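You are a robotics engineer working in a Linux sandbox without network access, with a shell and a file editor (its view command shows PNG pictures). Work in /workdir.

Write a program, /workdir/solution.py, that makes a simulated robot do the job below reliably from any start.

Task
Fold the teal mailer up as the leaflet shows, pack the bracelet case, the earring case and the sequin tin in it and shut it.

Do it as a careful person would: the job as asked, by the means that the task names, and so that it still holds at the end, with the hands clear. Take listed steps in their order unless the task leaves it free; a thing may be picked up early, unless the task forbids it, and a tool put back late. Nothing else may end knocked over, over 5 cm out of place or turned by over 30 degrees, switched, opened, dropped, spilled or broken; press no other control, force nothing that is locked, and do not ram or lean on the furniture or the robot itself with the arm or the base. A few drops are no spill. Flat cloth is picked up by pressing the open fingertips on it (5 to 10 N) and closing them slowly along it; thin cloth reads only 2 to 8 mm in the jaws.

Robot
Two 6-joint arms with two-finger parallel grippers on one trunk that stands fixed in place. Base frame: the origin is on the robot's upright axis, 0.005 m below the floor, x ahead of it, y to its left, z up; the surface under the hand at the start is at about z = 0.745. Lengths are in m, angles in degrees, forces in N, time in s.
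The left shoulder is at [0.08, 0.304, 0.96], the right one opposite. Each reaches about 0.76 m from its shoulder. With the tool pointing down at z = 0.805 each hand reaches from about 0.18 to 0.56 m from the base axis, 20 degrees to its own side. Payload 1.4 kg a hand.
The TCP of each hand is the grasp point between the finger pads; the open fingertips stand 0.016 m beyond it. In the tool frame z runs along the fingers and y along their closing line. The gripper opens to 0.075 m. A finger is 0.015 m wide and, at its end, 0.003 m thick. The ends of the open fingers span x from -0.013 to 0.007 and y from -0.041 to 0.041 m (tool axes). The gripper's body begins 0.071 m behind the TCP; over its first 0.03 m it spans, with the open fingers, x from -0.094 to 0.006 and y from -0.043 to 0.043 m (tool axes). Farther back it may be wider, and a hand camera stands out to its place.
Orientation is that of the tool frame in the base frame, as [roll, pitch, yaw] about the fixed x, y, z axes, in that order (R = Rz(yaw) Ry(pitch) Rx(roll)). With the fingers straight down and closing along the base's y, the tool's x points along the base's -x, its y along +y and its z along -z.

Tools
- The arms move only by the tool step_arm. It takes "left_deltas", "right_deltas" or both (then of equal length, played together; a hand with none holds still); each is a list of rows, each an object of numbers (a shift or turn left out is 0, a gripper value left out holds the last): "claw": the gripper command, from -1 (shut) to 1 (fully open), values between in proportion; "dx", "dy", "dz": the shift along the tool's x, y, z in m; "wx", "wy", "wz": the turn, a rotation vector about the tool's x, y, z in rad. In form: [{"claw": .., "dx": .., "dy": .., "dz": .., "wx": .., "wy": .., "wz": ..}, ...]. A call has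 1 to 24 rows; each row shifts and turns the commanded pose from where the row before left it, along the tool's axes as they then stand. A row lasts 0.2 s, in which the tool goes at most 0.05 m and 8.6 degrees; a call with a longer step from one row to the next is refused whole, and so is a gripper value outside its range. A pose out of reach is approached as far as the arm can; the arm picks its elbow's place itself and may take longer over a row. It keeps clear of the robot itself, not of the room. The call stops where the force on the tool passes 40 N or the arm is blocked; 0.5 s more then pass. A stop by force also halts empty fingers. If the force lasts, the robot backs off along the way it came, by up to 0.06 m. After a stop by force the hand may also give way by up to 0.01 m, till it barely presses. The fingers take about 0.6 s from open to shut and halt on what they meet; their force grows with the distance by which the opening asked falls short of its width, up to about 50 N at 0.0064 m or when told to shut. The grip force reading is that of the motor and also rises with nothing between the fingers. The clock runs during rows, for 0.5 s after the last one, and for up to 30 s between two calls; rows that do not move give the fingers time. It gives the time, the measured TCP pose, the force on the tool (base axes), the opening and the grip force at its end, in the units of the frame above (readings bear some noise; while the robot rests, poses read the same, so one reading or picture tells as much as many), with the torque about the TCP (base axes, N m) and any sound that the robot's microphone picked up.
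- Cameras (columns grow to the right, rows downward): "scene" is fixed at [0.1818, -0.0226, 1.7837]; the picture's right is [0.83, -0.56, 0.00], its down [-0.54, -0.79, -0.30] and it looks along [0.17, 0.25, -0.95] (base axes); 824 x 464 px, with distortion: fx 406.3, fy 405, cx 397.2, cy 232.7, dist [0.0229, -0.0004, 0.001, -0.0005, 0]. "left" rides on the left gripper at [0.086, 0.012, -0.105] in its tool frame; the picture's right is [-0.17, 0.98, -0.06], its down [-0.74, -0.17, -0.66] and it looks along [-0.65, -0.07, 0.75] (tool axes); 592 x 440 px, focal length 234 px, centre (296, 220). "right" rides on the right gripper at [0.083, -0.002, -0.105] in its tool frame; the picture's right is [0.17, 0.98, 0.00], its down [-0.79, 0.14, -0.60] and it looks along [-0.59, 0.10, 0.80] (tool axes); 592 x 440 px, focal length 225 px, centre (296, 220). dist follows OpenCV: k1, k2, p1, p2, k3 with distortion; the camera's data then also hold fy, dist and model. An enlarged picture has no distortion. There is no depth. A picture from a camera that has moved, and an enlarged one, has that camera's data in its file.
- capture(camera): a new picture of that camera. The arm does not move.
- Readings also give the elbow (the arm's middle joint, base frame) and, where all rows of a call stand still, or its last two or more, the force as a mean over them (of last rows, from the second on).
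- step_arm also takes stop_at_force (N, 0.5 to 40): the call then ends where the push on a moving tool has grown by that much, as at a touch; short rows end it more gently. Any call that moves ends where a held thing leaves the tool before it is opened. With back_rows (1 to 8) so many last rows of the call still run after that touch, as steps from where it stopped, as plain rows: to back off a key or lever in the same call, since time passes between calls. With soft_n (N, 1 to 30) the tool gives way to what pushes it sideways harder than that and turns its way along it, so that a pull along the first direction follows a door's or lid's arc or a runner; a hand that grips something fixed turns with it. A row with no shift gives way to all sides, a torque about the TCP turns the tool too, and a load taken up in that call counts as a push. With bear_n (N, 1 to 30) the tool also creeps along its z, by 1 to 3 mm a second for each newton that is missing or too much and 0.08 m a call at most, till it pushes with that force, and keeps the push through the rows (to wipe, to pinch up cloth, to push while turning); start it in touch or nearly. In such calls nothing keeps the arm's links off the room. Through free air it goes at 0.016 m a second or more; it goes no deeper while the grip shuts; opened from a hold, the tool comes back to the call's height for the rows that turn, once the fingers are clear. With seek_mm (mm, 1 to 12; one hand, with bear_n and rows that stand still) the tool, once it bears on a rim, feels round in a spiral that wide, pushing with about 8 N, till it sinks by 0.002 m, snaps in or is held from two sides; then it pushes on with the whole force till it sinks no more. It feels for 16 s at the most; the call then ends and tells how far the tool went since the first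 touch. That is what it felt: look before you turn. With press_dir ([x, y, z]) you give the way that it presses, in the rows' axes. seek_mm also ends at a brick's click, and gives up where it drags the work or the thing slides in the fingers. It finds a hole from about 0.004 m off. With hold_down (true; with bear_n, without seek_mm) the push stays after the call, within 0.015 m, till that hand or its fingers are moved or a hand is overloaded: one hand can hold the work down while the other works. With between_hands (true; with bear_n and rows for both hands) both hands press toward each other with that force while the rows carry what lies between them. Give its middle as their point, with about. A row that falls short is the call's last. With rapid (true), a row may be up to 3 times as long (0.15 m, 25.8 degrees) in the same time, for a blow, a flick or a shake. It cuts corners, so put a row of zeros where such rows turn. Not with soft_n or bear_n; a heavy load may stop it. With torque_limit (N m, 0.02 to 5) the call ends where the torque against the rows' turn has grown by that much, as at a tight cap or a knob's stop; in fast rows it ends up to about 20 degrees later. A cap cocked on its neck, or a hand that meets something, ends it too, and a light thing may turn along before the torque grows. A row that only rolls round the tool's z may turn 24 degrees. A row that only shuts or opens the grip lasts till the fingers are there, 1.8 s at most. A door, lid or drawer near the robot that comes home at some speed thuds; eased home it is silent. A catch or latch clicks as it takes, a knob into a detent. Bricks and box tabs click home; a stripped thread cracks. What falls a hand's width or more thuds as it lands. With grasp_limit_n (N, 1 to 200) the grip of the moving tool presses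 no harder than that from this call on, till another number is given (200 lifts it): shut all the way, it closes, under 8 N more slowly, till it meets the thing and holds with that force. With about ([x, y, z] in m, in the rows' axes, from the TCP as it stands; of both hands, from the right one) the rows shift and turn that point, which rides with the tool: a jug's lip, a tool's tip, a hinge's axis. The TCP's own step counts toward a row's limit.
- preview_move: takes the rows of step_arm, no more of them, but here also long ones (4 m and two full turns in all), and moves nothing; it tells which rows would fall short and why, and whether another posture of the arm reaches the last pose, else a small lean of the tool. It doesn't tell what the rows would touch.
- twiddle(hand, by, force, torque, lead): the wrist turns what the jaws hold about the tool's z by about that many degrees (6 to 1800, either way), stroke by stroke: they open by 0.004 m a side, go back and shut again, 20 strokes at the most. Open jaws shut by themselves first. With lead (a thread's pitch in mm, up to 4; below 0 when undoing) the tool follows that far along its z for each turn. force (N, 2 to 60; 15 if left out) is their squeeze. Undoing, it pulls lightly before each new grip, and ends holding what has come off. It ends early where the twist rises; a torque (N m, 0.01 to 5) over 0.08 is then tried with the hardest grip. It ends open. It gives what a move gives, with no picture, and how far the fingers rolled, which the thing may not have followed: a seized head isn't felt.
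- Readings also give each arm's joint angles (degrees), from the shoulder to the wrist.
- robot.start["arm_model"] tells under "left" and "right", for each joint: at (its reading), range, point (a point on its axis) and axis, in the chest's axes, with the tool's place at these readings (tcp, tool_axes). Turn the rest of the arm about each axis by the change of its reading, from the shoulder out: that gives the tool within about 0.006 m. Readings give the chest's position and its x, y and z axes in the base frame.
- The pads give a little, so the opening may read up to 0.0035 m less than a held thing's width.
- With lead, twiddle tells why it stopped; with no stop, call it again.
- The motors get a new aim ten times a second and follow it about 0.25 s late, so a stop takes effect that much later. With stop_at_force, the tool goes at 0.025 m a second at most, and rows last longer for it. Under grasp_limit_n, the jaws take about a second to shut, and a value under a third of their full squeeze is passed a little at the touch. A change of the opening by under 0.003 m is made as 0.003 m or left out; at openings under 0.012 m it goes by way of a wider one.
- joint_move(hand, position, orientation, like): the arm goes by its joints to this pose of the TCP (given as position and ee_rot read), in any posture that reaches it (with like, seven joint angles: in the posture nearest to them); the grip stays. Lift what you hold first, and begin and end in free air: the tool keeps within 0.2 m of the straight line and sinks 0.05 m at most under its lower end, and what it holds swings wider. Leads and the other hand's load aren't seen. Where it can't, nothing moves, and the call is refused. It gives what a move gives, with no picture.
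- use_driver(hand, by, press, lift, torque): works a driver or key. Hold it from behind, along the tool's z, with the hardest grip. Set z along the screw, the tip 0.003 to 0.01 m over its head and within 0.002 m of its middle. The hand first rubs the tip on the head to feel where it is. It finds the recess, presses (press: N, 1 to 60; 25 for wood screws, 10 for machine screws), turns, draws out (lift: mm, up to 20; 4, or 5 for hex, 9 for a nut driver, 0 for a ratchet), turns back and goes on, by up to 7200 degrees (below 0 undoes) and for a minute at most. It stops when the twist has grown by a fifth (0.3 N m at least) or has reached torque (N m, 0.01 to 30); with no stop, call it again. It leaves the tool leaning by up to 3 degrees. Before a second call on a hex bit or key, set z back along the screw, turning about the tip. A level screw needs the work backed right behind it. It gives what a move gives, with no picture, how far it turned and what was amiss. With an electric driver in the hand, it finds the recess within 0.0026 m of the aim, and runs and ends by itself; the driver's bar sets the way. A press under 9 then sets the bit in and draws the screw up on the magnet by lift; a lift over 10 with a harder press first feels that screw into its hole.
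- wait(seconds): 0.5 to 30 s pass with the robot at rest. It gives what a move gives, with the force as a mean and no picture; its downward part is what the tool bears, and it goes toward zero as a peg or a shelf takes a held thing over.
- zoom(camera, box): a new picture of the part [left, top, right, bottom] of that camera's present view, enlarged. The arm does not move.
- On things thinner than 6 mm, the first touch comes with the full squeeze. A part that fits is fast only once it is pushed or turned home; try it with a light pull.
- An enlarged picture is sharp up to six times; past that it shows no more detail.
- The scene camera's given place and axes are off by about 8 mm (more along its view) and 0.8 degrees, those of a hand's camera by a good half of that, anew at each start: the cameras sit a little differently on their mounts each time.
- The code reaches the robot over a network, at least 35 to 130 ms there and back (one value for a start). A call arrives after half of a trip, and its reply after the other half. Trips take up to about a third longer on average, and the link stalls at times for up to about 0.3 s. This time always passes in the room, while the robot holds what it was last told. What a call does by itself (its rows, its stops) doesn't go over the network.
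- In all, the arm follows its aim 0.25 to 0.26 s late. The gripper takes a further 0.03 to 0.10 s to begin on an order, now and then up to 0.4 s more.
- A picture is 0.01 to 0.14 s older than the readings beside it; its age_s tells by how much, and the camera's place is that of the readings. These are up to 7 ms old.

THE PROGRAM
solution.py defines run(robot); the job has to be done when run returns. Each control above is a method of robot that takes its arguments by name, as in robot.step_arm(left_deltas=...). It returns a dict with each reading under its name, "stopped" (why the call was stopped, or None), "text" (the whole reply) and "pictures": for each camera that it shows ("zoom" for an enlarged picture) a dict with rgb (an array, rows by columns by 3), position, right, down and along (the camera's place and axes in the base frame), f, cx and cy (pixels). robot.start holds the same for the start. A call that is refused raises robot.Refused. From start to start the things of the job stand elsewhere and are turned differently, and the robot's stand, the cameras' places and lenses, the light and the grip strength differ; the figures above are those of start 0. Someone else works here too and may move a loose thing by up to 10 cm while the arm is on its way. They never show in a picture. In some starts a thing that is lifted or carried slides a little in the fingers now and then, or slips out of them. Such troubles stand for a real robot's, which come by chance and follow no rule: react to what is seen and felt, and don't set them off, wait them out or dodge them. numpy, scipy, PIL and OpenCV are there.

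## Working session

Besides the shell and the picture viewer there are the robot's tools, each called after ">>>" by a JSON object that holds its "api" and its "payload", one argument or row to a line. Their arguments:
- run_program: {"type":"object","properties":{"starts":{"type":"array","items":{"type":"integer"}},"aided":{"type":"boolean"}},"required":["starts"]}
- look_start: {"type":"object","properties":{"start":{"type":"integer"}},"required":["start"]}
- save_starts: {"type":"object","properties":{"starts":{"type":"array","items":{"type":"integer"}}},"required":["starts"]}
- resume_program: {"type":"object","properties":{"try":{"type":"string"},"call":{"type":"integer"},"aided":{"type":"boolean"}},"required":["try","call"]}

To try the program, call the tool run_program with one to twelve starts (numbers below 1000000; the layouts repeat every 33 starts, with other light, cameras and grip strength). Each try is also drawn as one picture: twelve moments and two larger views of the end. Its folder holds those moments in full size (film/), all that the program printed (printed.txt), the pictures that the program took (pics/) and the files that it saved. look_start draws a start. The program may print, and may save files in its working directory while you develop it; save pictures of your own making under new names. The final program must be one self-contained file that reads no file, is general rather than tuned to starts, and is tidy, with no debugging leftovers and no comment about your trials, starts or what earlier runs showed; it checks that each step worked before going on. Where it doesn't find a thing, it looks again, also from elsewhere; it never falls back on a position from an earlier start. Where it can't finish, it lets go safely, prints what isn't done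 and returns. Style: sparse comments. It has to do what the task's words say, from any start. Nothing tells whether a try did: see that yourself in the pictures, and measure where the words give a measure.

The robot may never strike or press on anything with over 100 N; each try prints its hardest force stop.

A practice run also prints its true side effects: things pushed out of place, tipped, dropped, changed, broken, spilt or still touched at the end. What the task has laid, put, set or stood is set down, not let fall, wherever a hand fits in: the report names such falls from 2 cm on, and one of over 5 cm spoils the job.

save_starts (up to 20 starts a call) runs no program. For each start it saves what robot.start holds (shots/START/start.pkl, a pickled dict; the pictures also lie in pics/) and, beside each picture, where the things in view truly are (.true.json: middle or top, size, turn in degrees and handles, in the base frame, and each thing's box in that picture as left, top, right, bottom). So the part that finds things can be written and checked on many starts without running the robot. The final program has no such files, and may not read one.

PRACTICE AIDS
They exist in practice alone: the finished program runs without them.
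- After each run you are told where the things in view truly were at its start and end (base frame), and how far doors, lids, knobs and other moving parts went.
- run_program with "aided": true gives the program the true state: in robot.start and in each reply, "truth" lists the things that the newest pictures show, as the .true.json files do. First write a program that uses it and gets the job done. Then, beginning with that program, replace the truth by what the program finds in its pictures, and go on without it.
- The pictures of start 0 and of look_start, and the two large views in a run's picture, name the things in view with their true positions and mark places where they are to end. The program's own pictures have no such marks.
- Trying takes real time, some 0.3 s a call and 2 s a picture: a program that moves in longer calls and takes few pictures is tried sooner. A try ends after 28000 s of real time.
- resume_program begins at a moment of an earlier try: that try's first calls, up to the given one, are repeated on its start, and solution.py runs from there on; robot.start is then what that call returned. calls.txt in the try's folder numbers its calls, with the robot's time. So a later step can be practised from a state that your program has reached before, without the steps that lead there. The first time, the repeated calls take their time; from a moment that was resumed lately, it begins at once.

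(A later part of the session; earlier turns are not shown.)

```bash
cd /workdir && cat src/d_plan.py
```

```text
# ---------------------------------------------------------------- watching

FLAT = np.r_[15, 15, 3, np.full(len(HINGES), 0.01)]
DRIFT = np.r_[8, 8, 3, np.full(len(HINGES), 4.0)]


class Watcher(Body):
    """What the robot knows of the mailer, the things and the room.

    Work on one side of the mailer is described in axes in which that side is the right one.
    """

    def __init__(self, robot):
        super().__init__(robot)
        self.scene = robot.start["pictures"]["scene"]
        self.greys = {name: grey_of(picture) for name, picture in robot.start["pictures"].items()}
        self.scene_error = np.eye(4)
        self.box = self.room = None
        self.angles, self.doubt = dict.fromkeys(HINGES, 0.0), FLAT.copy()
        self.things, self.side = {}, "right"

    @property
    def mirror(self):
        return np.diag([SIGN[self.side], 1.0, 1, 1])

    @property
    def axes(self):
        return self.box @ self.mirror

    def part(self, name):
        return name if name in PANELS else f"{self.side} {name.replace('_', ' ')}"

    def angle(self, name):
        return self.angles[self.part(name)]

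    def spot(self, name, u, v, outside=0.0, **angles):
        """Where a point of the blank, so far off its outer face, gets to with these hinge angles."""
        poses = fold(self.angles | {self.part(hinge): angle for hinge, angle in angles.items()})
        return carry(self.mirror @ poses[NAMES.index(self.part(name))] @ self.mirror, [u, v, -outside])

    def expect(self, doubt, **angles):
        for name, angle in angles.items():
            self.angles[self.part(name)] = angle
            self.doubt[3 + HINGES.index(self.part(name))] = doubt

    def robot_balls(self, margin):
        return np.vstack([MOUNTS] + [np.c_[arm.balls(arm.q, self.opening(arm)), RADII + margin]
                                     for arm in self.arms.values()])

    def hand_view(self, arm, doubt=(0.5, 0.15)):
        picture = self.robot.capture(camera=arm.name)["pictures"][arm.name]
        return View(picture, arm.tip() @ arm.eye, doubt, self.greys[arm.name], self.robot_balls(2))

    def scene_view(self, points=None, doubt=(2, 0.15)):
        """A picture from the scene camera, enlarged round the points if any are given."""
        if points is None:
            picture = self.robot.capture(camera="scene")["pictures"]["scene"]
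        else:
            pixels = project(self.scene, carry(invert(self.scene_error @ camera_pose(self.scene)), points))
            size = np.array(self.scene["rgb"].shape[1::-1])
            box = np.r_[np.clip(pixels.min(0) - 25, 0, size - 80), np.clip(pixels.max(0) + 25, 80, size)]
            picture = self.robot.zoom(camera="scene", box=box.astype(int).tolist())["pictures"]["zoom"]
        return View(picture, self.scene_error @ camera_pose(picture), doubt, self.greys["scene"],
                    self.robot_balls(4 + doubt[0]))

    def look(self, *arms):
        """Find the mailer's pose and folds anew, trusting the first hand's camera the most."""
        views = [self.hand_view(arm, doubt) for arm, doubt in zip(arms, [(0.5, 0.15), (1.5, 0.4)])]
        views.append(self.scene_view(carry(self.box, skin(self.angles))))
        fit = Fit(views, self.box, self.angles, np.hypot(self.doubt, DRIFT))
        self.box, self.angles, self.doubt = fit.box, fit.angles, fit.doubt
        return fit


# ---------------------------------------------------------------- planning

HOME = (410, 110, -90)
HAND = slice(2 * len(FINGER) + len(PALM))
LINKS = slice(HAND.stop, None)
LEGS = np.linspace(0, 1, 11)
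HAUL = 4


def lack(room, wanted):
    return np.maximum(wanted - room, 0) ** 2


def clearance(tree, points, radii=0):
    return np.minimum(tree.query(points, distance_upper_bound=100)[0], 100) - radii


def spacing(balls, others):
    """The free room round each ball of one arm up to the other arm."""
    return (length(balls[..., None, :] - others[..., None, :, :]) - RADII).min(-1) - RADII


def place_of(pose):
    return np.r_[pose[:2, 3], heading(pose[:, 0])]


class Planner(Watcher):
    """Free ways for the arms, and places for the mailer at which they can work on it."""

    def __init__(self, robot):
        super().__init__(robot)
        self.chance = np.random.default_rng(0)

    def path(self, arm):
        return Path(arm, self.axes)

    def right_limit(self):
        """How far to the right a hand is known to have room."""
        return min([-300] + [pose[1, 3] - 130 for pose in self.things.values()])

    def hazard(self, arm, postures, card, bulk):
        other = self.other(arm)
        balls = arm.balls(postures, max(arm.gap, 40))
        radii = RADII + bulk * (RADII == RADII[0])
        room = np.min([clearance(card, balls, radii), clearance(self.room.obstacles, balls, radii),
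                       balls[..., 2] - radii - self.box[2, 3], balls[..., 1] - radii - self.right_limit() + 100,
                       spacing(balls, other.balls(other.goal, other.gap))], 0)
        return lack(room, 32).max(-1) + 10 * lack(arm.ease(arm.tip(postures)), 3)

    def travel(self, arm, pose, gap=None, bulk=0):
        """Take the hand to a pose in the base frame, round whatever is in the way."""
        end = arm.solve(pose)
        card = cKDTree(carry(self.box, skin(self.angles)))
        route = np.linspace(arm.goal, end, 4)
        lifted = [[arm.goal, *(arm.inverse(moved(stop, z=lift)) for stop in (arm.tip(arm.goal), pose)), end]
                  for lift in (40, 80, 130)]
        routes = np.array([route, *lifted])
        for spread in (25, 20, 15, 10, 6, 4, 0):
            routes[:, 1:3] = np.clip(routes[:, 1:3], *arm.limits.T)
            postures = np.linspace(routes[:, :-1], routes[:, 1:], 7, axis=2).reshape(len(routes), -1, 6)
            steps = length(np.diff(arm.balls(postures, OPEN), axis=1)).max(-1)
            hazard = self.hazard(arm, postures, card, bulk)
            route = routes[np.argmin((steps * (20 + hazard[:, 1:] + hazard[:, :-1])).sum(1))]
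            if hazard[0].max() <= hazard[0, [0, -1]].max() + 1 and spread == 25:
                break
            scatter = self.chance.normal(size=(40, 4, 6)) * self.chance.random((40, 4, 1)) * [[0], [1], [1], [0]]
            routes = np.array([route, *(route + spread * scatter)])
        self.play(Path(arm).swing(route[1]).swing(route[2], gap).swing(end))

    def park(self, arm):
        point = np.array([290, 560 if arm is self.left else max(self.right_limit(), -450), self.box[2, 3] + 235])
        pose = frame(attitude(arm.bearing(point) + 180), point)
        if apart(arm.tip(arm.goal), pose)[0] > 20:
            self.travel(arm, pose)

    def crowding(self, boxes):
        """What speaks against the mailer lying at these poses."""
        close = lack(clearance(self.room.obstacles, carry(boxes, skin(self.angles)[::2])), 20).sum(-1) / 25
        floor = carry(boxes, np.c_[PANELS["floor"][3], np.zeros(4)])
        return close + lack(self.room.depth(floor), 5).max(-1) / 60

    def strain(self, plan, boxes):
        """How near to its limits a plan takes the arms, with the mailer at these poses."""
        eases = [arm.ease(boxes[..., None, :, :] @ poses).min(-1) for arm, poses in plan.items()]
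        return sum(lack(ease, 5) / 2 + lack(ease, 18) / 120 for ease in eases)

    def risk(self, plan, boxes):
        """How near a plan takes the arms to the table's edge, the room, the mailer and each other."""
        card, total, bodies = cKDTree(skin(self.angles)), 0, []
        for arm, poses in plan.items():
            tips = boxes[:, None] @ poses
            balls = arm.balls(arm.inverse(tips), 40)
            links = (balls[:, :, LINKS] - boxes[:, None, None, :3, 3]) @ boxes[:, None, :3, :3]
            total += (lack(self.room.depth(tips[..., :3, 3]), 55) * (poses[:, 2, 3] < 3)).max(1) / 15
            total += lack(clearance(self.room.obstacles, balls, RADII), 15).max((1, 2)) / 8
            total += lack(clearance(card, links, RADII[LINKS]), 12).max((1, 2)) / 12
            bodies.append(balls)
        if len(bodies) == 2:
            worker, holder = bodies[0], bodies[1][:, :1]
            total += lack(np.minimum(spacing(worker, holder), spacing(holder, worker))[..., LINKS], 20).max((1, 2)) / 12
        return total

    def grips(self):
        """The ways to take hold of the mailer, each with its plan and cost."""
        if self.angles["front"] < 14:
            ways = product(self.arms.values(), (-130, 0, 130), range(0, 360, 45))
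            return [(partial(self.drag, arm, pose), {arm: np.array([pose, backed(pose, 50)])}, 2)
                    for arm, u, camera in ways for pose in [frame(attitude(camera), (u, 0, 2))]]
        ways = product(self.arms.values(), (-45, -25, 25, 45), (0, 180), (0, -12, 12, -24, 24))
        return [(partial(self.tow, arm, *way), {arm: self.front_keys(*way)},
                 abs(way[2]) / 12) for arm, *way in ways]

    def haulage(self, goal):
        """The cheapest way to bring the mailer to a place: its cost and its stages."""
        begin, grips = place_of(self.box), self.grips()
        straight = begin + np.outer(LEGS, np.r_[goal[:2] - begin[:2], wrap(goal[2] - begin[2])])
        bows = np.vstack([np.zeros(3), 35 * COMPASS[::3], 80 * COMPASS[::3]])
        routes = straight + sin(180 * LEGS)[:, None] * bows[:, None]
        boxes = level(*np.moveaxis(routes, -1, 0), self.box[2, 3])
        crowding = self.crowding(boxes)
        cost = np.maximum(np.diff(crowding), 0).sum(1) + length(bows) / 40
        strain = np.array([extra + self.strain(plan, boxes) for _, plan, extra in grips])
        choices = []
        for stages in ([slice(None)], [slice(6), slice(5, None)]):
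            worst = [strain[..., stage].max(-1) for stage in stages]
            total = cost + sum(HAUL + part.min(0) for part in worst)
            best = total.argmin()
            choices.append((total[best], [partial(grips[part[:, best].argmin()][0], boxes[best, stage])
                                          for part, stage in zip(worst, stages)]))
        return min(choices, key=lambda choice: choice[0])

    def rate(self, plan, variants, places, home):
        """The best pairs of a place and a variant: cost, place, side and arguments."""
        boxes = level(*places.T, self.box[2, 3])
        away = (length(places[:, :2] - home[:2]) / 200) ** 2 + (wrap(places[:, 2] - home[2]) / 40) ** 2
        cost = away + self.crowding(boxes)
        fair = np.argsort(cost)[:1500]
        choices = []
        for extra, self.side, *arguments in variants:
            poses = {arm: placed(self.mirror, np.array(keys)) for arm, keys in plan(*arguments).items()}
            total = extra + cost[fair] + self.strain(poses, boxes[fair])
            few = np.argsort(total)[:80]
            total = total[few] + self.risk(poses, boxes[fair[few]])
            choices += [(value, place, self.side, arguments) for value, place in zip(total, places[fair[few]])]
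        return sorted(choices, key=lambda choice: choice[0])

    def station(self, plan, variants, home=HOME):
        """Choose among the variants of a step, first moving the mailer where that helps.

        A variant is its cost, its side and the plan's arguments. The plan gives each arm's key poses.
        """
        for moves_left in (3, 2, 1, 0):
            here = place_of(self.box)
            staying, _, side, arguments = self.rate(plan, variants, here[None], home)[0]
            best, stages = staying - 2, []
            if moves_left and best > HAUL + 1:
                places = self.chance.normal(home, (50, 100, 35), (5000, 3))
                places[::2] = self.chance.uniform((280, -100, home[2] - 100), (540, 440, home[2] + 100), (2500, 3))
                if self.angles["front"] < 14:
                    places[:, 2] = here[2]
                for value, place, *_ in self.rate(plan, variants, places, home)[:36:3]:
                    extra, way = self.haulage(place) if value + HAUL < best else (np.inf, [])
                    if value + extra < best:
                        best, stages = value + extra, way
            self.side = "right" if stages else side
            self.report(staying, best, stages, arguments)
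            if not stages:
                return arguments
            for stage in stages:
                stage()

    def report(self, *_):
        pass

    def approach(self, *aims):
        """Bring each hand to its pose and opening, and see that the mailer still lies as it did."""
        arms = [arm for arm, _, _ in aims]
        self.park(self.other(arms[0]))
        for arm, pose, gap in aims:
            self.travel(arm, placed(self.axes, pose), gap)
        before = self.box
        self.look(*arms)
        if np.any(apart(before, self.box) > [15, 8]):
            raise Trouble("the mailer has moved")

    def follow(self, arm, poses, **options):
        for pose in poses:
            self.steer(self.path(arm).line(pose, **{"rows": 2} | options), tries=1)

    def press_on(self, arm, pose, force):
        self.play(self.path(arm).line(moved(pose, z=8), 10).line(pose, 3).stay().stay(4, force=-force * Z))

    def lift_off(self, arm, height=80):
        self.play(self.path(arm).unload().back(12, rows=2).shift(z=height))

    def drag(self, arm, pose, boxes, force=11):
        """Slide the flat blank under the open fingertips."""
        self.approach((arm, moved(pose, z=50), OPEN))
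        self.press_on(arm, pose, force)
        path = Path(arm)
        for before, after in zip(boxes, boxes[1:]):
            path.line(after @ pose, 12, force=force * (0.6 * unit((after - before)[:3, 3]) - Z))
        self.steer(path)
        self.play(Path(arm).line(arm.tip(), rows=3, force=-force * Z).shift(z=3, rows=3, relax=True).shift(z=60))
        self.box = boxes[-1]
        self.doubt[:3] = 15, 15, 8
        self.look(arm)

    def on_front(self, u, camera, lean, angle=None):
        """The pose in which the jaws hold the front wall by its faces."""
        slope = max(62, self.angles["front"])
        point = turn(X, -(angle or slope)) @ [u, -np.interp(slope, [62, 85], [41, 37]), 0] - 61.5 * Y
        return frame(turn(X, 90 - slope) @ attitude(camera, lean), point)

    def over_front(self, *way):
        return backed(self.on_front(*way, self.angles["front"]), 50)

    def front_keys(self, *way):
        return np.array([self.on_front(*way), self.on_front(*way, self.angles["front"]), self.over_front(*way)])

    def take_front(self, arm, *way):
        """Grip the front wall; the hand stands just over it."""
        wall = self.angles["front"]
        slope = max(62, wall)
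        slack = 22 * sin(slope - wall)
        around = moved(self.on_front(*way, wall), 0, -sin(slope) * slack / 2, 1.5 - cos(slope) * slack / 2)
        self.steer(self.path(arm).line(backed(around, 34), 12), within=1.5)
        self.play(self.path(arm).line(around, 7))
        self.play(self.path(arm).stay(gap=slack + 3).line(self.on_front(*way), rows=5, gap=0).stay(2),
                  grasp_limit_n=30)

    def leave_front(self, arm):
        self.play(self.path(arm).unload(2).stay(2, gap=32 if self.angles["front"] > 62 else 60).back(50),
                  grasp_limit_n=200)

    def tow(self, arm, u, camera, lean, boxes):
        """Slide the mailer by its front wall."""
        self.approach((arm, self.over_front(u, camera, lean), 32))
        self.take_front(arm, u, camera, lean)
        held = moved(invert(self.box) @ arm.tip(), z=2)
        path = Path(arm)
        for before, after in zip(boxes, boxes[1:]):
            path.line(after @ held, 12, rows=1 + int(apart(before, after)[1] / 4))
        try:
            self.steer(path)
        finally:
            self.box = level(*place_of(arm.tip() @ invert(held)), self.box[2, 3])
            self.doubt[:3] = 12, 12, 6
        self.leave_front(arm)
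        self.look(arm)
```

```bash
cd /workdir && cat src/e_job.py
```

```text
# --------------------------------------------------------------------- job

SIDEWAYS = (380, 180, 5)
# Views of the blank for calibration: roll, lean ahead and aside, distance ahead, height.
OUTLOOKS = [(-80, -10, 0, 0, 100), (-30, -30, 20, 40, 130), (0, 0, 0, -20, 85), (30, -25, -20, 80, 120),
            (80, -15, 0, 0, 100)]
# Poses and openings in which a hand holds the left outer wall down.
HOLDS = [(frame(attitude(180, -28), (-135, -14, 2)), 70), (frame(attitude(0, -5, -3), (-148, 26, 2)), 50),
         (frame(attitude(180, -25), (-146, 31, 2)), 38)]
# Each thing's place in the mailer, and the hand's camera side, tilt to the front and range of leans there.
SLOTS = {
    "bracelet case": (-27, 27, 0, 20, (12, 20)),
    "earring case": (53, 20, 0, 20, (-5, 20)),
    "sequin tin": (-24, -18, 270, 0, (20, 22)),
}


class Job(Planner):
    def survey(self):
        """Find the blank, then use its known outline to learn how the arms and cameras truly stand."""
        views = [self.scene_view(doubt=(10, 0.8))]
        rough = find_blank(views[0], 745)
        if rough is None:
            raise Trouble("the mailer is not in sight")
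        self.box = Fit(views, rough, self.angles, FLAT).box
        self.map_room(views)
        sightings = []
        for arm in (self.left, self.right):
            self.park(self.other(arm))
            aim = carry(self.box, [40 + 40 * arm.sign, 0, 0])
            for roll, ahead, aside, distance, height in OUTLOOKS:
                points = [(distance - short, 0, height) for short in range(0, 500, 20)]
                poses = frame(turn(Z, arm.bearing(aim)), aim) @ frame(attitude(180 + roll, ahead, aside), points)
                self.travel(arm, poses[np.argmax(np.minimum(arm.ease(poses), 3))], OPEN)
                fit = Fit([self.hand_view(arm, (10, 3))], self.box, self.angles, 1.5 * FLAT)
                if fit.matched > 60 and fit.share > 0.6:
                    sightings.append((arm, arm.q, invert(fit.box) @ fit.cameras[0]))
            views.append(self.scene_view(doubt=(10, 0.8)))
        self.calibrate(sightings)
        self.park(self.right)
        close = self.scene_view(carry(self.box, SKIN), (10, 0.8))
        fit = Fit([close], self.box, self.angles, FLAT)
        change = self.box @ invert(fit.box) @ fit.cameras[0] @ invert(close.pose)
        self.scene_error = change @ self.scene_error
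        for view in views:
            view.pose = change @ view.pose
        self.map_room(views + [self.scene_view()])
        self.surveyed = True

    def map_room(self, views):
        for name in THINGS:
            self.note_thing(name, views)
        self.room = Room(views, self.box, self.things)

    def calibrate(self, sightings):
        """Fit each joint's offset, each hand camera's seat and the blank's pose to the sightings."""
        if min(sum(arm is seer for seer, _, _ in sightings) for arm in self.arms.values()) < 3:
            raise Trouble("the hand cameras do not see the mailer well enough")
        box, eyes = self.box, {arm: arm.eye for arm in self.arms.values()}
        doubt = np.r_[25, 25, 12, 3, ([0.85] * 4 + [2.3] * 2 + [3] * 3 + [0.3] * 3) * 2]

        def misfit(state):
            self.box = box @ level(*state[:2], state[3], state[2])
            for (arm, eye), own in zip(eyes.items(), state[4:].reshape(2, 12)):
                arm.offset, arm.eye = own[:6].copy(), eye @ nudge(own[6:])
            errors = [invert(arm.tip(q)) @ self.box @ camera @ invert(arm.eye) for arm, q, camera in sightings]
            return np.concatenate([np.r_[error[:3, 3] / 0.7, np.degrees(rotvec(error[:3, :3])) / 0.2]
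                                   for error in errors] + [state / doubt])

        misfit(least_squares(misfit, 0 * doubt, x_scale=doubt, loss="soft_l1").x)

    def note_thing(self, name, views):
        error, pose = min((find_thing(view, name, self.box[2, 3] - HALF_CARD + BOARD) for view in views),
                          key=lambda found: found[0])
        if error < 4.5:
            self.things[name] = pose
        return error < 4.5

    def lift_flap(self, side, flap, places, roll, home=None):
        """Start a flat flap: press down inside its hinge and outside its edge, squeeze, and roll inward."""
        _, hinge, outward, outline = PANELS.get(flap) or PANELS["right " + flap]
        self.side = side
        before = self.angle(flap)
        width = (max(np.array(outline) @ outward[:2]) - hinge) * cos(before)
        inset = min(10, 72.5 - width)

        def pose(camera, along, height, lean, gap=width + inset):
            point = (hinge - inset) * outward + along * np.cross(Z, outward) + height * Z
            return straddle(point, attitude(heading(outward) + camera, *(-lean * outward[:2])), gap, outward)

        def plan(arm, camera, along, roll):
            return {arm: [pose(camera, along, *key) for key in ((2, -2.5), (45, -2.5), (2, roll - 2))]}

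        variants = [(short / 2, side, arm, camera, along, roll - short)
                    for arm, camera, along, short in product(self.arms.values(), (90, -90), places, (0, 7, 14))]
        arm, camera, along, roll = self.station(plan, variants, home or place_of(self.box))
        pose = partial(pose, camera, along)
        self.approach((arm, pose(45, -2.5, OPEN), OPEN))
        self.steer(self.path(arm).line(pose(9, -2.5, OPEN), 10), within=1, tries=4)
        self.play(self.path(arm).line(pose(2, -2.5, OPEN), 3).stay().stay(4, force=-26 * Z))
        path = self.path(arm).line(pose(2, 1.5), rows=8, gap=width)
        for lean in np.arange(7.5, roll, 7):
            path.line(pose(2, lean), 30)
        self.play(path, grasp_limit_n=13)
        self.play(self.path(arm).line(pose(2, lean - 18), rows=3)
                  .line(pose(2, lean - 18, OPEN), rows=2, gap=OPEN, force=-8 * Z))
        self.play(self.path(arm).line(pose(10, 0, OPEN), rows=5, relax=True).shift(z=55), grasp_limit_n=200)
        self.expect(12, **{flap: max(before, 18)})
        self.look(arm)

    def on_wall(self, wall, u, angle, lean, tilt, reach):
        """A pose with the shut fingertips on the outside of the front or back wall."""
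        way = PANELS[wall][2][1]
        outside = np.interp(angle, [100, 150], [4, 1.5]) + max(0, 10 * sin(67 - angle))
        point = self.spot(wall, u, way * (61.5 + np.interp(angle, [84, 110], [reach, 50])), outside, **{wall: angle})
        return frame(turn(X, -way * lean) @ attitude(0, tilt), point)

    def crease(self, arm, wall, pose, goal=156):
        """Press a wall far down over the floor, and let it rise slowly so that it stays upright."""
        way = PANELS[wall][2][1]
        for count in range(14):
            _, v, z = carry(invert(self.box), arm.tip()[:3, 3])
            angle, force = heading([way * v - 61.5, z]), 14 + min(0.6 * count, 4)
            if count and angle > goal - 2:
                break
            self.play(self.path(arm).line(pose(np.clip(angle + 3, 143, goal)), rows=5,
                                          force=-force * (0.15 * way * Y + Z)))
        path = self.path(arm).line(pose(148), rows=5, force=(0, -way, -3))
        for angle in (135, 120, 108, 98, 90, 83, 76, 68):
            path.line(pose(angle), rows=3, relax=True)
        self.play(path.shift(0, 40 * way, 40))
        self.expect(8, **{wall: 88})
        self.expect(15, **{f"{side} {wall} ear": -25 for side in SIGN})

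    def raise_back(self):
        """Lift the lid by its tuck flap, work the fingertips down under it, and push the back wall over."""
        hook = turn(X, -40) @ attitude(0, 15)
        hold = frame(turn(X, 48) @ attitude(0), (30, -40, 2))

        def under_tuck(wall):
            bend = min(wall, 11 + 0.43 * (wall - 11))
            lid, tuck = max(0.8 * bend, 11 + (0.8 * bend - 11) / 0.43), self.angle("tuck") + 0.27 * bend
            point = self.spot("tuck", 30, 283.5, 4 + max(0, 15 * sin(60 - wall - lid - tuck)),
                              back=wall, lid=lid, tuck=tuck)
            return frame(hook, np.maximum(point, [-np.inf, -np.inf, 3.5]))

        def pose(angle):
            return self.on_wall("back", 30, angle, np.interp(angle, [88, 140], [40, 28]), 12, 62)

        def plan(arm):
            return {arm: [moved(under_tuck(0), 0, 36, 40), *map(under_tuck, (0, 46)), *map(pose, (84, 156))],
                    self.other(arm): [hold, moved(hold, z=70)]}

        arm, = self.station(plan, [(0, side, arm) for side, arm in self.arms.items()], SIDEWAYS)
        holder = self.other(arm)
        flat = self.angle("back") < 60
        first = moved(under_tuck(0), 0, 36, 40) if flat else moved(pose(self.angle("back")), y=35)
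        self.approach((arm, first, NARROW), (holder, moved(hold, z=70), 8))
        self.press_on(holder, hold, 14)
        if flat:
            self.steer(self.path(arm).line(moved(under_tuck(0), 0, 33, 1), 10), within=1, tries=3)
            self.steer(self.path(arm).line(under_tuck(0), 5))
            self.follow(arm, map(under_tuck, (2, 4, 7, 10, 14, 19, 25, 32, 39, 46)), rows=1, step=12)
            self.follow(arm, [frame(hook, self.spot("lid", 30, v, 4, back=wall, lid=lid)) for v, wall, lid in
                              ((251, 52, 28), (221, 58, 24), (191, 64, 20), (161, 70, 16), (141, 76, 14))], step=10)
            self.steer(self.path(arm).stay())
        self.follow(arm, map(pose, np.linspace(84, 137, 7)))
        self.crease(arm, "back", pose)
        self.expect(10, lid=-6)
        self.lift_off(holder)
        self.look(holder)

    def raise_front(self):
        def pose(angle):
            return self.on_wall("front", -22, angle, np.interp(angle, [80, 140], [38, 30]), 5, 53)

        def plan(arm, hold, _):
            return {arm: [moved(pose(30), 0, -25, 40), moved(pose(30), y=-15), pose(90), pose(156)],
                    self.other(arm): [hold, moved(hold, z=60)]}

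        variants = [(0, side, arm, *hold) for side, arm, hold in product(SIGN, self.arms.values(), HOLDS[1:])]
        arm, hold, gap = self.station(plan, variants)
        holder = self.other(arm)
        self.approach((arm, moved(pose(self.angle("front")), 0, -25, 40), NARROW), (holder, moved(hold, z=60), gap))
        self.press_on(holder, hold, 22)
        begin = self.angle("front")
        self.steer(self.path(arm).line(moved(pose(begin), y=-15), 10), within=1, tries=3)
        self.follow(arm, map(pose, np.linspace(begin + 3, 137, int((137 - begin) / 9))))
        self.crease(arm, "front", pose)
        self.lift_off(holder, 50)
        self.look(arm)

    def fold_ear(self, side, end):
        """Turn an ear in, with the other hand holding the far outer wall down."""
        arm = self.arms[side]
        holder = self.other(arm)

        def entry(pose, skew):
            begin = self.angle(end + "_ear")
            return moved(pose(begin, 16), 50, 0, 80) if end == "back" else pose(begin, None, 60, skew)

        def plan(hold, _, pose, skew):
            keys = [pose(angle) for angle in np.linspace(self.angle(end + "_ear") + skew, 160, 6)]
            return {arm: [entry(pose, skew), *keys], holder: [hold, moved(hold, z=60)]}

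        variants = [(0, side, *hold, self.on_back_ear, 0) for hold in HOLDS[:2]]
        if end == "front":
            variants = [((skew + lean - 15) / 16, side, *hold, partial(self.on_front_ear, lean), skew)
                        for hold, lean, skew in product(HOLDS[:2], (15, 30), (0, 14, 28, 40))]
        hold, gap, pose, skew = self.station(plan, variants)
        self.approach((arm, entry(pose, skew), NARROW if end == "back" else 45), (holder, moved(hold, z=60), gap))
        self.press_on(holder, hold, 22)
        self.push_back_ear(arm) if end == "back" else self.turn_front_ear(arm, pose, skew)
        self.expect(12, **{end + "_ear": 84})
        self.lift_off(holder, 50)
        self.look(arm)

    def on_back_ear(self, angle, outside=0):
        marks = [0, 30, 55, 78, 95, 115, 160]
        stance = [np.interp(angle, marks, values) for values in (
            [-90, -92, -95, -75, -40, -18, -5], [40, 40, 36, 27, 25, 25, 25], [-8, -16, -28, -36, -32, -25, -24])]
        wall = np.interp(angle, [0, 40], [self.angle("back"), 83])
        return frame(attitude(*stance), self.spot("back_ear", 140.3, 75.5, 6 + outside, back_ear=angle, back=wall))

    def push_back_ear(self, arm):
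        pose, begin = self.on_back_ear, self.angle("back_ear")
        self.steer(self.path(arm).line(pose(begin, 16), 12))
        self.follow(arm, map(pose, [*np.linspace(begin + 5, 158, int((158 - begin) / 15)), 158]))
        path = self.path(arm)
        for angle in (140, 125, 110, 98, 88, 78, 65):
            path.line(pose(angle), rows=2, relax=True)
        self.play(path.shift(40, -30, 80))

    def on_front_ear(self, lean, angle, wall=84, above=0, skew=0):
        wall = wall or self.angle("front")
        return frame(turn(X, 90 - wall) @ turn(Z, angle + skew) @ attitude(180, -lean),
                     self.spot("front_ear", 133.3, -96.5 - above, front_ear=angle, front=wall))

    def turn_front_ear(self, arm, pose, skew):
        begin = self.angle("front_ear")
        self.steer(self.path(arm).line(pose(begin, None, 35, skew)))
        self.steer(self.path(arm).line(pose(begin, None, 0, skew), 10))
        self.play(self.path(arm).stay(gap=16).line(pose(begin + skew, None), rows=4, gap=0).stay(2), grasp_limit_n=15)
        for angles in np.split(np.linspace(begin + skew, 160, 19)[1:], 3):
            path = self.path(arm)
            for angle in angles:
                path.line(pose(angle))
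            self.steer(path, tries=1)
        path = self.path(arm)
        for angle in np.linspace(160, 90, 14):
            path.line(pose(angle, 85), relax=True)
        self.play(path.stay(3, gap=30))
        self.play(self.path(arm).line(pose(90, 85, 55)), grasp_limit_n=200)

    def on_inner(self, outer, inner, slope, reach, outside=0):
        """The pose in which the jaws hold the inner wall by its faces."""
        return frame(turn(Y, 90 - slope) @ self.stance,
                     self.spot("inner", 168 + reach, -14, outside, outer=outer, top=0, inner=inner))

    def over_top(self, yaw, outer, top, inner, outside=0):
        """A pose with the fingers' sloping edges lying level over the side wall."""
        return frame(turn(Z, yaw) @ attitude(180, 46),
                     self.spot("inner", 181, -5, outside + 5, outer=outer, top=top, inner=inner))

    def astride(self, outer, bend, lean):
        """The pose and opening with one finger on the outer wall and one on the inner wall."""
        top = np.interp(bend, [80, 150, 165, 180], [45, 85, 85, 62])
        point = self.spot("inner", 212, -18, 1.5, outer=90, top=top, inner=bend - top)
        gap = (100.5 - point[0]) / cos(lean)
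        pose = straddle(point, turn(Y, lean) @ self.stance, gap, X)
        return about(98.2 * X, turn(Y, 90 - outer)) @ pose, gap

    def fold_side(self, side):
        """Raise a side wall and roll its inner wall over the ears till the tabs click into the floor."""
< truncated lines 277-313 >
...f.path(arm)
        for outer in (85, 70, 55, 45):
            path.line(self.on_inner(outer, 15, outer + 15, reach), relax=True)
        self.play(path.stay(2, gap=24).back(35).shift(35, 0, 10), grasp_limit_n=200)
        self.expect(10, outer=45, inner=12)

    def flatten_top(self, arm, pose):
        """Crease the narrow top of a side wall by pressing it down on the ears."""
        self.travel(arm, placed(self.axes, moved(pose(self.angle("outer"), 0, 12, 12), 30, 0, 30)), 25)
        self.look(arm)
        outer, bend = self.angle("outer"), self.angle("inner") + self.angle("top")
        if outer < 25:
            raise Trouble("the side wall has not come up")
        self.steer(self.path(arm).line(pose(outer, 0, bend, 12)))
        stages = [(outer + (90 - outer) * share, bend + 20 * share) for share in np.linspace(0.25, 1, 4)]
        self.follow(arm, [pose(angle, (total - bend) / 5, total - (total - bend) / 5)
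                          for angle, total in stages + [(90, 65), (90, 85)]])
        for share in (0.3, 0.6, 1):
            self.play(self.path(arm).line(pose(90, 13 + 77 * share, 77 - 77 * share), rows=4,
                                          force=(-4, 0, -27 * share)))
        self.play(self.path(arm).stay(10).stay(38, force=(-2, 0, -27)))
        self.play(self.path(arm).unload(4).shift(10, 0, 20, rows=3).shift(70, rows=5).shift(10, 0, 30))
        self.expect(8, outer=50, top=50, inner=42)

    def on_side(self, lean, height):
        return frame(turn(Y, -lean) @ self.stance, (95.5, -18, height))

    def lock_side(self, arm, holder):
        pose, gap = self.astride(self.angle("outer") - 6, 95, 7)
        self.travel(arm, placed(self.axes, backed(pose, 50)), gap + 6)
        self.look(arm)
        begin = self.angle("outer")
        pose, gap = self.astride(begin - 6, 95, 7)
        self.steer(self.path(arm).line(backed(pose, 20)))
        self.play(self.path(arm).line(pose, 7))
        for outer in np.linspace(begin + 8, 90, 4):
            pose, gap = self.astride(outer, 90, np.interp(outer, [begin, 90], [9, 18]))
            self.follow(arm, [pose], gap=gap)
        self.clicked = False
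        path = self.path(arm)
        for bend in (105, 120, 135, 150, 160, 170, 180):
            pose, gap = self.astride(90, bend, np.interp(bend, [90, 150, 180], [18, -6, 0]))
            path.line(pose, rows=2, gap=gap - 2, force=-3 * sin(bend) * Z)
        self.play(path.stay(3, gap=0), grasp_limit_n=35)
        path = self.path(holder).unload().stay(3, gap=max(holder.gap, 35))
        self.play(path.shift(z=105 - path.pose[2, 3]))
        self.expect(12, outer=90, top=76, inner=103)
        self.park(holder)
        if not self.clicked:
            self.play(self.path(arm).stay(2, gap=15, relax=True).line(self.on_side(0, 48), rows=4).stay(2))
            self.play(self.path(arm).stay(3, gap=0))
        for lean in (6, 12, 18, 24):
            if not self.clicked:
                self.play(self.path(arm).line(self.on_side(lean, 47), rows=4, force=-12 * Z).stay(2))
        self.play(self.path(arm).unload().stay(4, gap=40).line(moved(self.on_side(0, 95), x=-4)), grasp_limit_n=200)
        self.doubt[:3] = 12, 12, 5
        if self.clicked:
            self.locked.add(self.side)
        else:
            self.expect(20, outer=60, top=55, inner=60)
        self.look(arm)

    def grasps(self, name):
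        """Poses in which a hand could grip the thing where it lies, with their leans and costs."""
        period = THINGS[name][2]
        yaws, leans = (values.ravel() for values in np.meshgrid(range(0, 360, period), range(-40, 31, 5)))
        poses = self.things[name] @ frame(turn(Z, yaws) @ turn(Y, leans) @ attitude(0), 4.5 * Z)
        return poses, leans

    def pack(self, name):
        arm, self.side = self.right, "right"
        width = THINGS[name][1]
        u, v, camera, tilt, span = SLOTS[name]

        def slot(lean):
            return frame(turn(X, tilt) @ turn(Z, camera) @ attitude(0, lean), (u, v, 5 + width / 2 * sin(tilt)))

        def plan():
            return {arm: [backed(slot(lean), height) for lean in span for height in (0, 85)]}

        def grasp():
            poses, leans = self.grasps(name)
            ease = np.minimum(arm.ease(poses), arm.ease(moved(poses, z=70)))
            best = np.argmin(lack(ease, 5) + (leans - np.clip(leans, *span)) ** 2 / 10 + abs(leans - span[1]) / 50)
            return poses[best], np.clip(leans[best], *span)

        self.station(plan, [(0, "right")])
        self.park(self.other(arm))
        self.travel(arm, moved(grasp()[0], z=70), width + 22)
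        if not self.note_thing(name, [self.hand_view(arm)]):
            raise Trouble(f"the {name} is not in sight")
        pose, lean = grasp()
        self.steer(Path(arm).line(moved(pose, z=25), 12), within=1.5, tries=3)
        self.play(Path(arm).line(pose, 5))
        self.play(Path(arm).stay(5, gap=0), grasp_limit_n=12)
        if abs(self.opening(arm) - width) > 5:
            raise Trouble(f"the {name} is not in the jaws")
        self.play(Path(arm).shift(z=70, step=12))
        self.travel(arm, placed(self.axes, backed(slot(lean), 85)), bulk=25)
        self.look(arm)
        self.steer(self.path(arm).line(backed(slot(lean), 70)), within=1.5)
        self.steer(self.path(arm).line(backed(slot(lean), 20), 10), within=1.5)
        self.play(self.path(arm).line(slot(lean), 4).stay(2))
        self.play(self.path(arm).stay(3, gap=width + 8))
        self.play(self.path(arm).back(85, step=12))
        self.packed.add(name)
        self.look(arm)

    def astride_tuck(self, tuck, lid, lean, u=45, reach=44, outside=0, slack=0):
        """The pose and opening with one finger on the tuck flap and one behind the lid."""
        point = self.spot("tuck", u, 243.9 + reach, 1.5 + outside, tuck=tuck, lid=lid)
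        hinge = self.spot("lid", u, 243.9, HALF_CARD, lid=lid) - point
        _, jaws, up = turn(X, lean).T
        normal = turn(X, self.angle("back") + lid) @ Z
        gap = max(hinge @ jaws, hinge @ normal / (jaws @ normal) if hinge @ up > 0 else 0)
        gap = np.clip(gap + slack, 0, OPEN)
        return straddle(point, turn(X, lean) @ attitude(0), gap, Y), gap

    def fold_tuck(self):
        """Tip the tuck flap forward in the throat of the open jaws, then pinch it onto the lid."""
        def throat(angle, above=0, ahead=0):
            begin = min(self.angle("tuck"), 50)
            lid, lean = np.interp(angle, [begin, 70], [self.angle("lid"), -10]), np.interp(angle, [begin, 60], [8, 21])
            point = self.spot("tuck", 45, 300, tuck=angle, lid=lid) - (2 + ahead) * Y
            return backed(straddle(point, turn(X, lean) @ attitude(0), OPEN, Y), above - 87)

        def pinch(angle, outside=0):
            lid = np.interp(angle, [min(self.angle("tuck"), 100), 120], [self.angle("lid"), 8])
            return self.astride_tuck(angle, lid, 8, outside=outside, slack=np.interp(angle, [105, 130], [14, 0]))

        def plan(arm):
            over = throat(20, 38, 25)
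            return {arm: [moved(over, x=150), over, throat(115), pinch(56, 18)[0], pinch(178)[0]]}

        arm, = self.station(plan, [(0, side, arm) for side, arm in self.arms.items()])
        if self.angle("tuck") < 50:
            self.approach((arm, moved(throat(self.angle("tuck"), 38, 25), x=150), OPEN))
            begin = self.angle("tuck")
            self.steer(self.path(arm).line(throat(begin, 38, 25)).line(throat(begin, 10, 3), 10))
            path = self.path(arm)
            for angle in np.linspace(begin + 20, 118, 7):
                path.line(throat(angle), rows=4, force=(0, 0.5, -4))
            for angle in np.linspace(118, 50, 8)[1:]:
                path.line(throat(angle), rows=2, relax=True)
            self.play(path.line(throat(50, 60)))
            self.expect(12, tuck=52)
            self.look(arm)
        else:
            self.approach((arm, backed(pinch(self.angle("tuck"), 18)[0], 25), OPEN))
        begin = self.angle("tuck")
        pose, gap = pinch(begin, 18)
        self.steer(self.path(arm).line(pose, gap=gap))
        path = self.path(arm)
        for angle in np.linspace(begin, 178, 13)[1:]:
            pose, gap = pinch(angle)
            path.line(pose, rows=3, gap=gap, force=-3 * sin(angle) * Z)
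        path.stay(10, gap=0)
        for angle in np.linspace(178, 85, 12)[1:]:
            pose, gap = pinch(angle)
            path.line(pose, rows=2, gap=gap, relax=True)
        self.play(path.shift(z=25), grasp_limit_n=30)
        self.expect(12, tuck=95, lid=0)
        self.look(arm)

    def fold_wing(self, side, goal=178):
        """Bring a wing round from behind and pinch it onto the lid, while the other hand holds the front wall."""
        arm, way = self.arms[side], (-52, 180, -18)
        holder = self.other(arm)

        def pinch(angle, outside=0):
            begin = min(self.angle("wing"), 25)
            outside += np.interp(angle, [0, 90, 160], [9, 5.5, 2.7])
            reach = np.interp(angle, [50, 80, 110, 150], [48, 40, 38, 42])
            lid = np.interp(angle, [begin, begin + 20, 50, 80, 110, 130], [self.angle("lid"), 6, 6, 0, 0, 5])
            point = self.spot("wing", 87.3 + reach, 179.5, outside, wing=angle, lid=lid)
            gap = max(NARROW, reach * sin(angle) - outside * cos(angle) + HALF_CARD
                      + np.interp(angle, [30, 80, 105, 135], [0, 12, 12, 0]))
            stance = turn(X, np.interp(angle, [20, 70], [22, 5])) @ attitude(180, np.interp(angle, [20, 70], [35, 42]))
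            return straddle(point, stance, gap, Y), gap

        def plan():
            first = pinch(self.angle("wing"), 14)[0]
            return {arm: [moved(first, 30, -50), first, *(pinch(angle)[0] for angle in (70, 110, goal))],
                    holder: [self.on_front(*way), self.over_front(*way)]}

        self.station(plan, [(0, side)])
        pose, gap = pinch(self.angle("wing"), 14)
        self.approach((arm, moved(pose, 40, -50), gap), (holder, self.over_front(*way), 30))
        self.take_front(holder, *way)
        self.play(self.path(holder).stay(3, force=-16 * Z))
        begin = self.angle("wing")
        pose, gap = pinch(begin, 14)
        self.steer(self.path(arm).line(moved(pose, x=25), gap=gap).line(pose, 12))
        for angles in np.split(np.linspace(begin, goal, 17)[1:], 8):
            path = self.path(arm)
            for angle in angles:
                pose, gap = pinch(angle)
                path.line(pose, gap=gap, force=-1.5 * (sin(angle) * X + max(0, cos(angle)) * Y))
            self.steer(path, tries=1, grasp_limit_n=30)
        path = self.path(arm).stay(5, gap=0)
        for angle in np.linspace(goal, 70, 12)[1:]:
            pose, gap = pinch(angle)
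            path.line(pose, rows=2, gap=gap, relax=True)
        self.play(path.shift(50).shift(0, -60, 20))
        self.leave_front(holder)
        self.expect(12, wing=90, lid=0)
        self.look(arm)

    def shut(self):
        """Swing the lid down with the tuck flap pinched in, let the flap out behind the front wall, and press."""
        def pinch(lid, tuck=120, outside=0, slack=0):
            return self.astride_tuck(tuck, lid, max(8, lid + tuck / 2 - 95), 20, 30, outside, slack)

        def plan(arm):
            first = pinch(self.angle("lid"), self.angle("tuck"), 15, 12)[0]
            return {arm: [backed(first, 20), *(pinch(lid)[0] for lid in (5, 40, 73)), frame(attitude(0), (20, -60, 64))]}

        arm, = self.station(plan, [(0, side, arm) for side, arm in self.arms.items()])
        pose, gap = pinch(self.angle("lid"), self.angle("tuck"), 15, 12)
        self.approach((arm, backed(pose, 20), gap))
        begin = self.angle("lid")
        pose, gap = pinch(begin, self.angle("tuck"), 15, 12)
        self.steer(self.path(arm).line(pose, gap=gap))
        pose, gap = pinch(begin + 5, 110)
        path = self.path(arm).line(pose, rows=5, gap=gap, force=-4 * Z)
        for lid in np.linspace(begin + 5, 73, 13)[1:]:
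            pose, gap = pinch(lid)
            path.line(pose, rows=3, gap=gap, force=-3 * Z)
        self.play(path)
        rear = pose[:3, 3] + turn(X, 38) @ Y * gap / 2

        def on_lid(lid, lean, gap):
            point = self.spot("lid", 20, 124.5 + length(rear[1:] - [61.5, 63]), HALF_CARD, lid=lid)
            return straddle(point, turn(X, lean) @ attitude(0), gap, -Y)

        path = self.path(arm)
        for lid, lean, gap in np.linspace((73, 38, gap), (76, 0, 56), 7)[1:]:
            path.line(on_lid(lid, lean, gap), rows=2, gap=gap)
        self.play(path)
        self.play(self.path(arm).line(on_lid(90, 0, 56), rows=8).stay(12, force=-18 * Z).stay(2))
        self.lift_off(arm)
        self.expect(12, lid=89, tuck=95)
        self.look(arm)

    def steps(self):
        """Each step's name, its work, and the test that it is done."""
        def past(name, angle):
            return lambda: self.angles[name] >= angle

        yield "find the mailer", self.survey, lambda: self.surveyed
        yield "start the front wall", partial(self.lift_flap, "right", "front", (-35, 35), 52), past("front", 20)
        for side in SIGN:
            yield f"start the {side} wall", partial(self.lift_flap, side, "inner", (0,), 52), past(side + " inner", 14)
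        yield "start the tuck flap", partial(self.lift_flap, "right", "tuck", (-25, 25), 38, SIDEWAYS), past("tuck", 14)
        yield "raise the back wall", self.raise_back, past("back", 80)
        yield "raise the front wall", self.raise_front, past("front", 80)
        for side, end in product(("right", "left"), ("back", "front")):
            yield f"turn the {side} {end} ear in", partial(self.fold_ear, side, end), past(f"{side} {end} ear", 70)
        for side in ("right", "left"):
            yield f"lock the {side} wall", partial(self.fold_side, side), partial(self.locked.__contains__, side)
        for name in THINGS:
            yield f"pack the {name}", partial(self.pack, name), partial(self.packed.__contains__, name)
        yield "fold the tuck flap", self.fold_tuck, past("tuck", 85)
        for side in ("right", "left"):
            yield f"fold the {side} wing", partial(self.fold_wing, side), past(side + " wing", 80)
        yield "shut the lid", self.shut, past("lid", 85)

    def __init__(self, robot):
        super().__init__(robot)
        self.surveyed, self.locked, self.packed = False, set(), set()
        self.settle(self.left)
        self.settle(self.right)

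    def recover(self):
        pass

    def attempt(self, name, work, done):
        for _ in range(3):
            try:
                work()
            except Trouble as trouble:
                print(f"Trying to {name}: {trouble}.")
                self.recover()
            if done():
                return True
        return False


def run(robot):
    job = Job(robot)
    for name, work, done in job.steps():
        if not job.attempt(name, work, done):
            return
```

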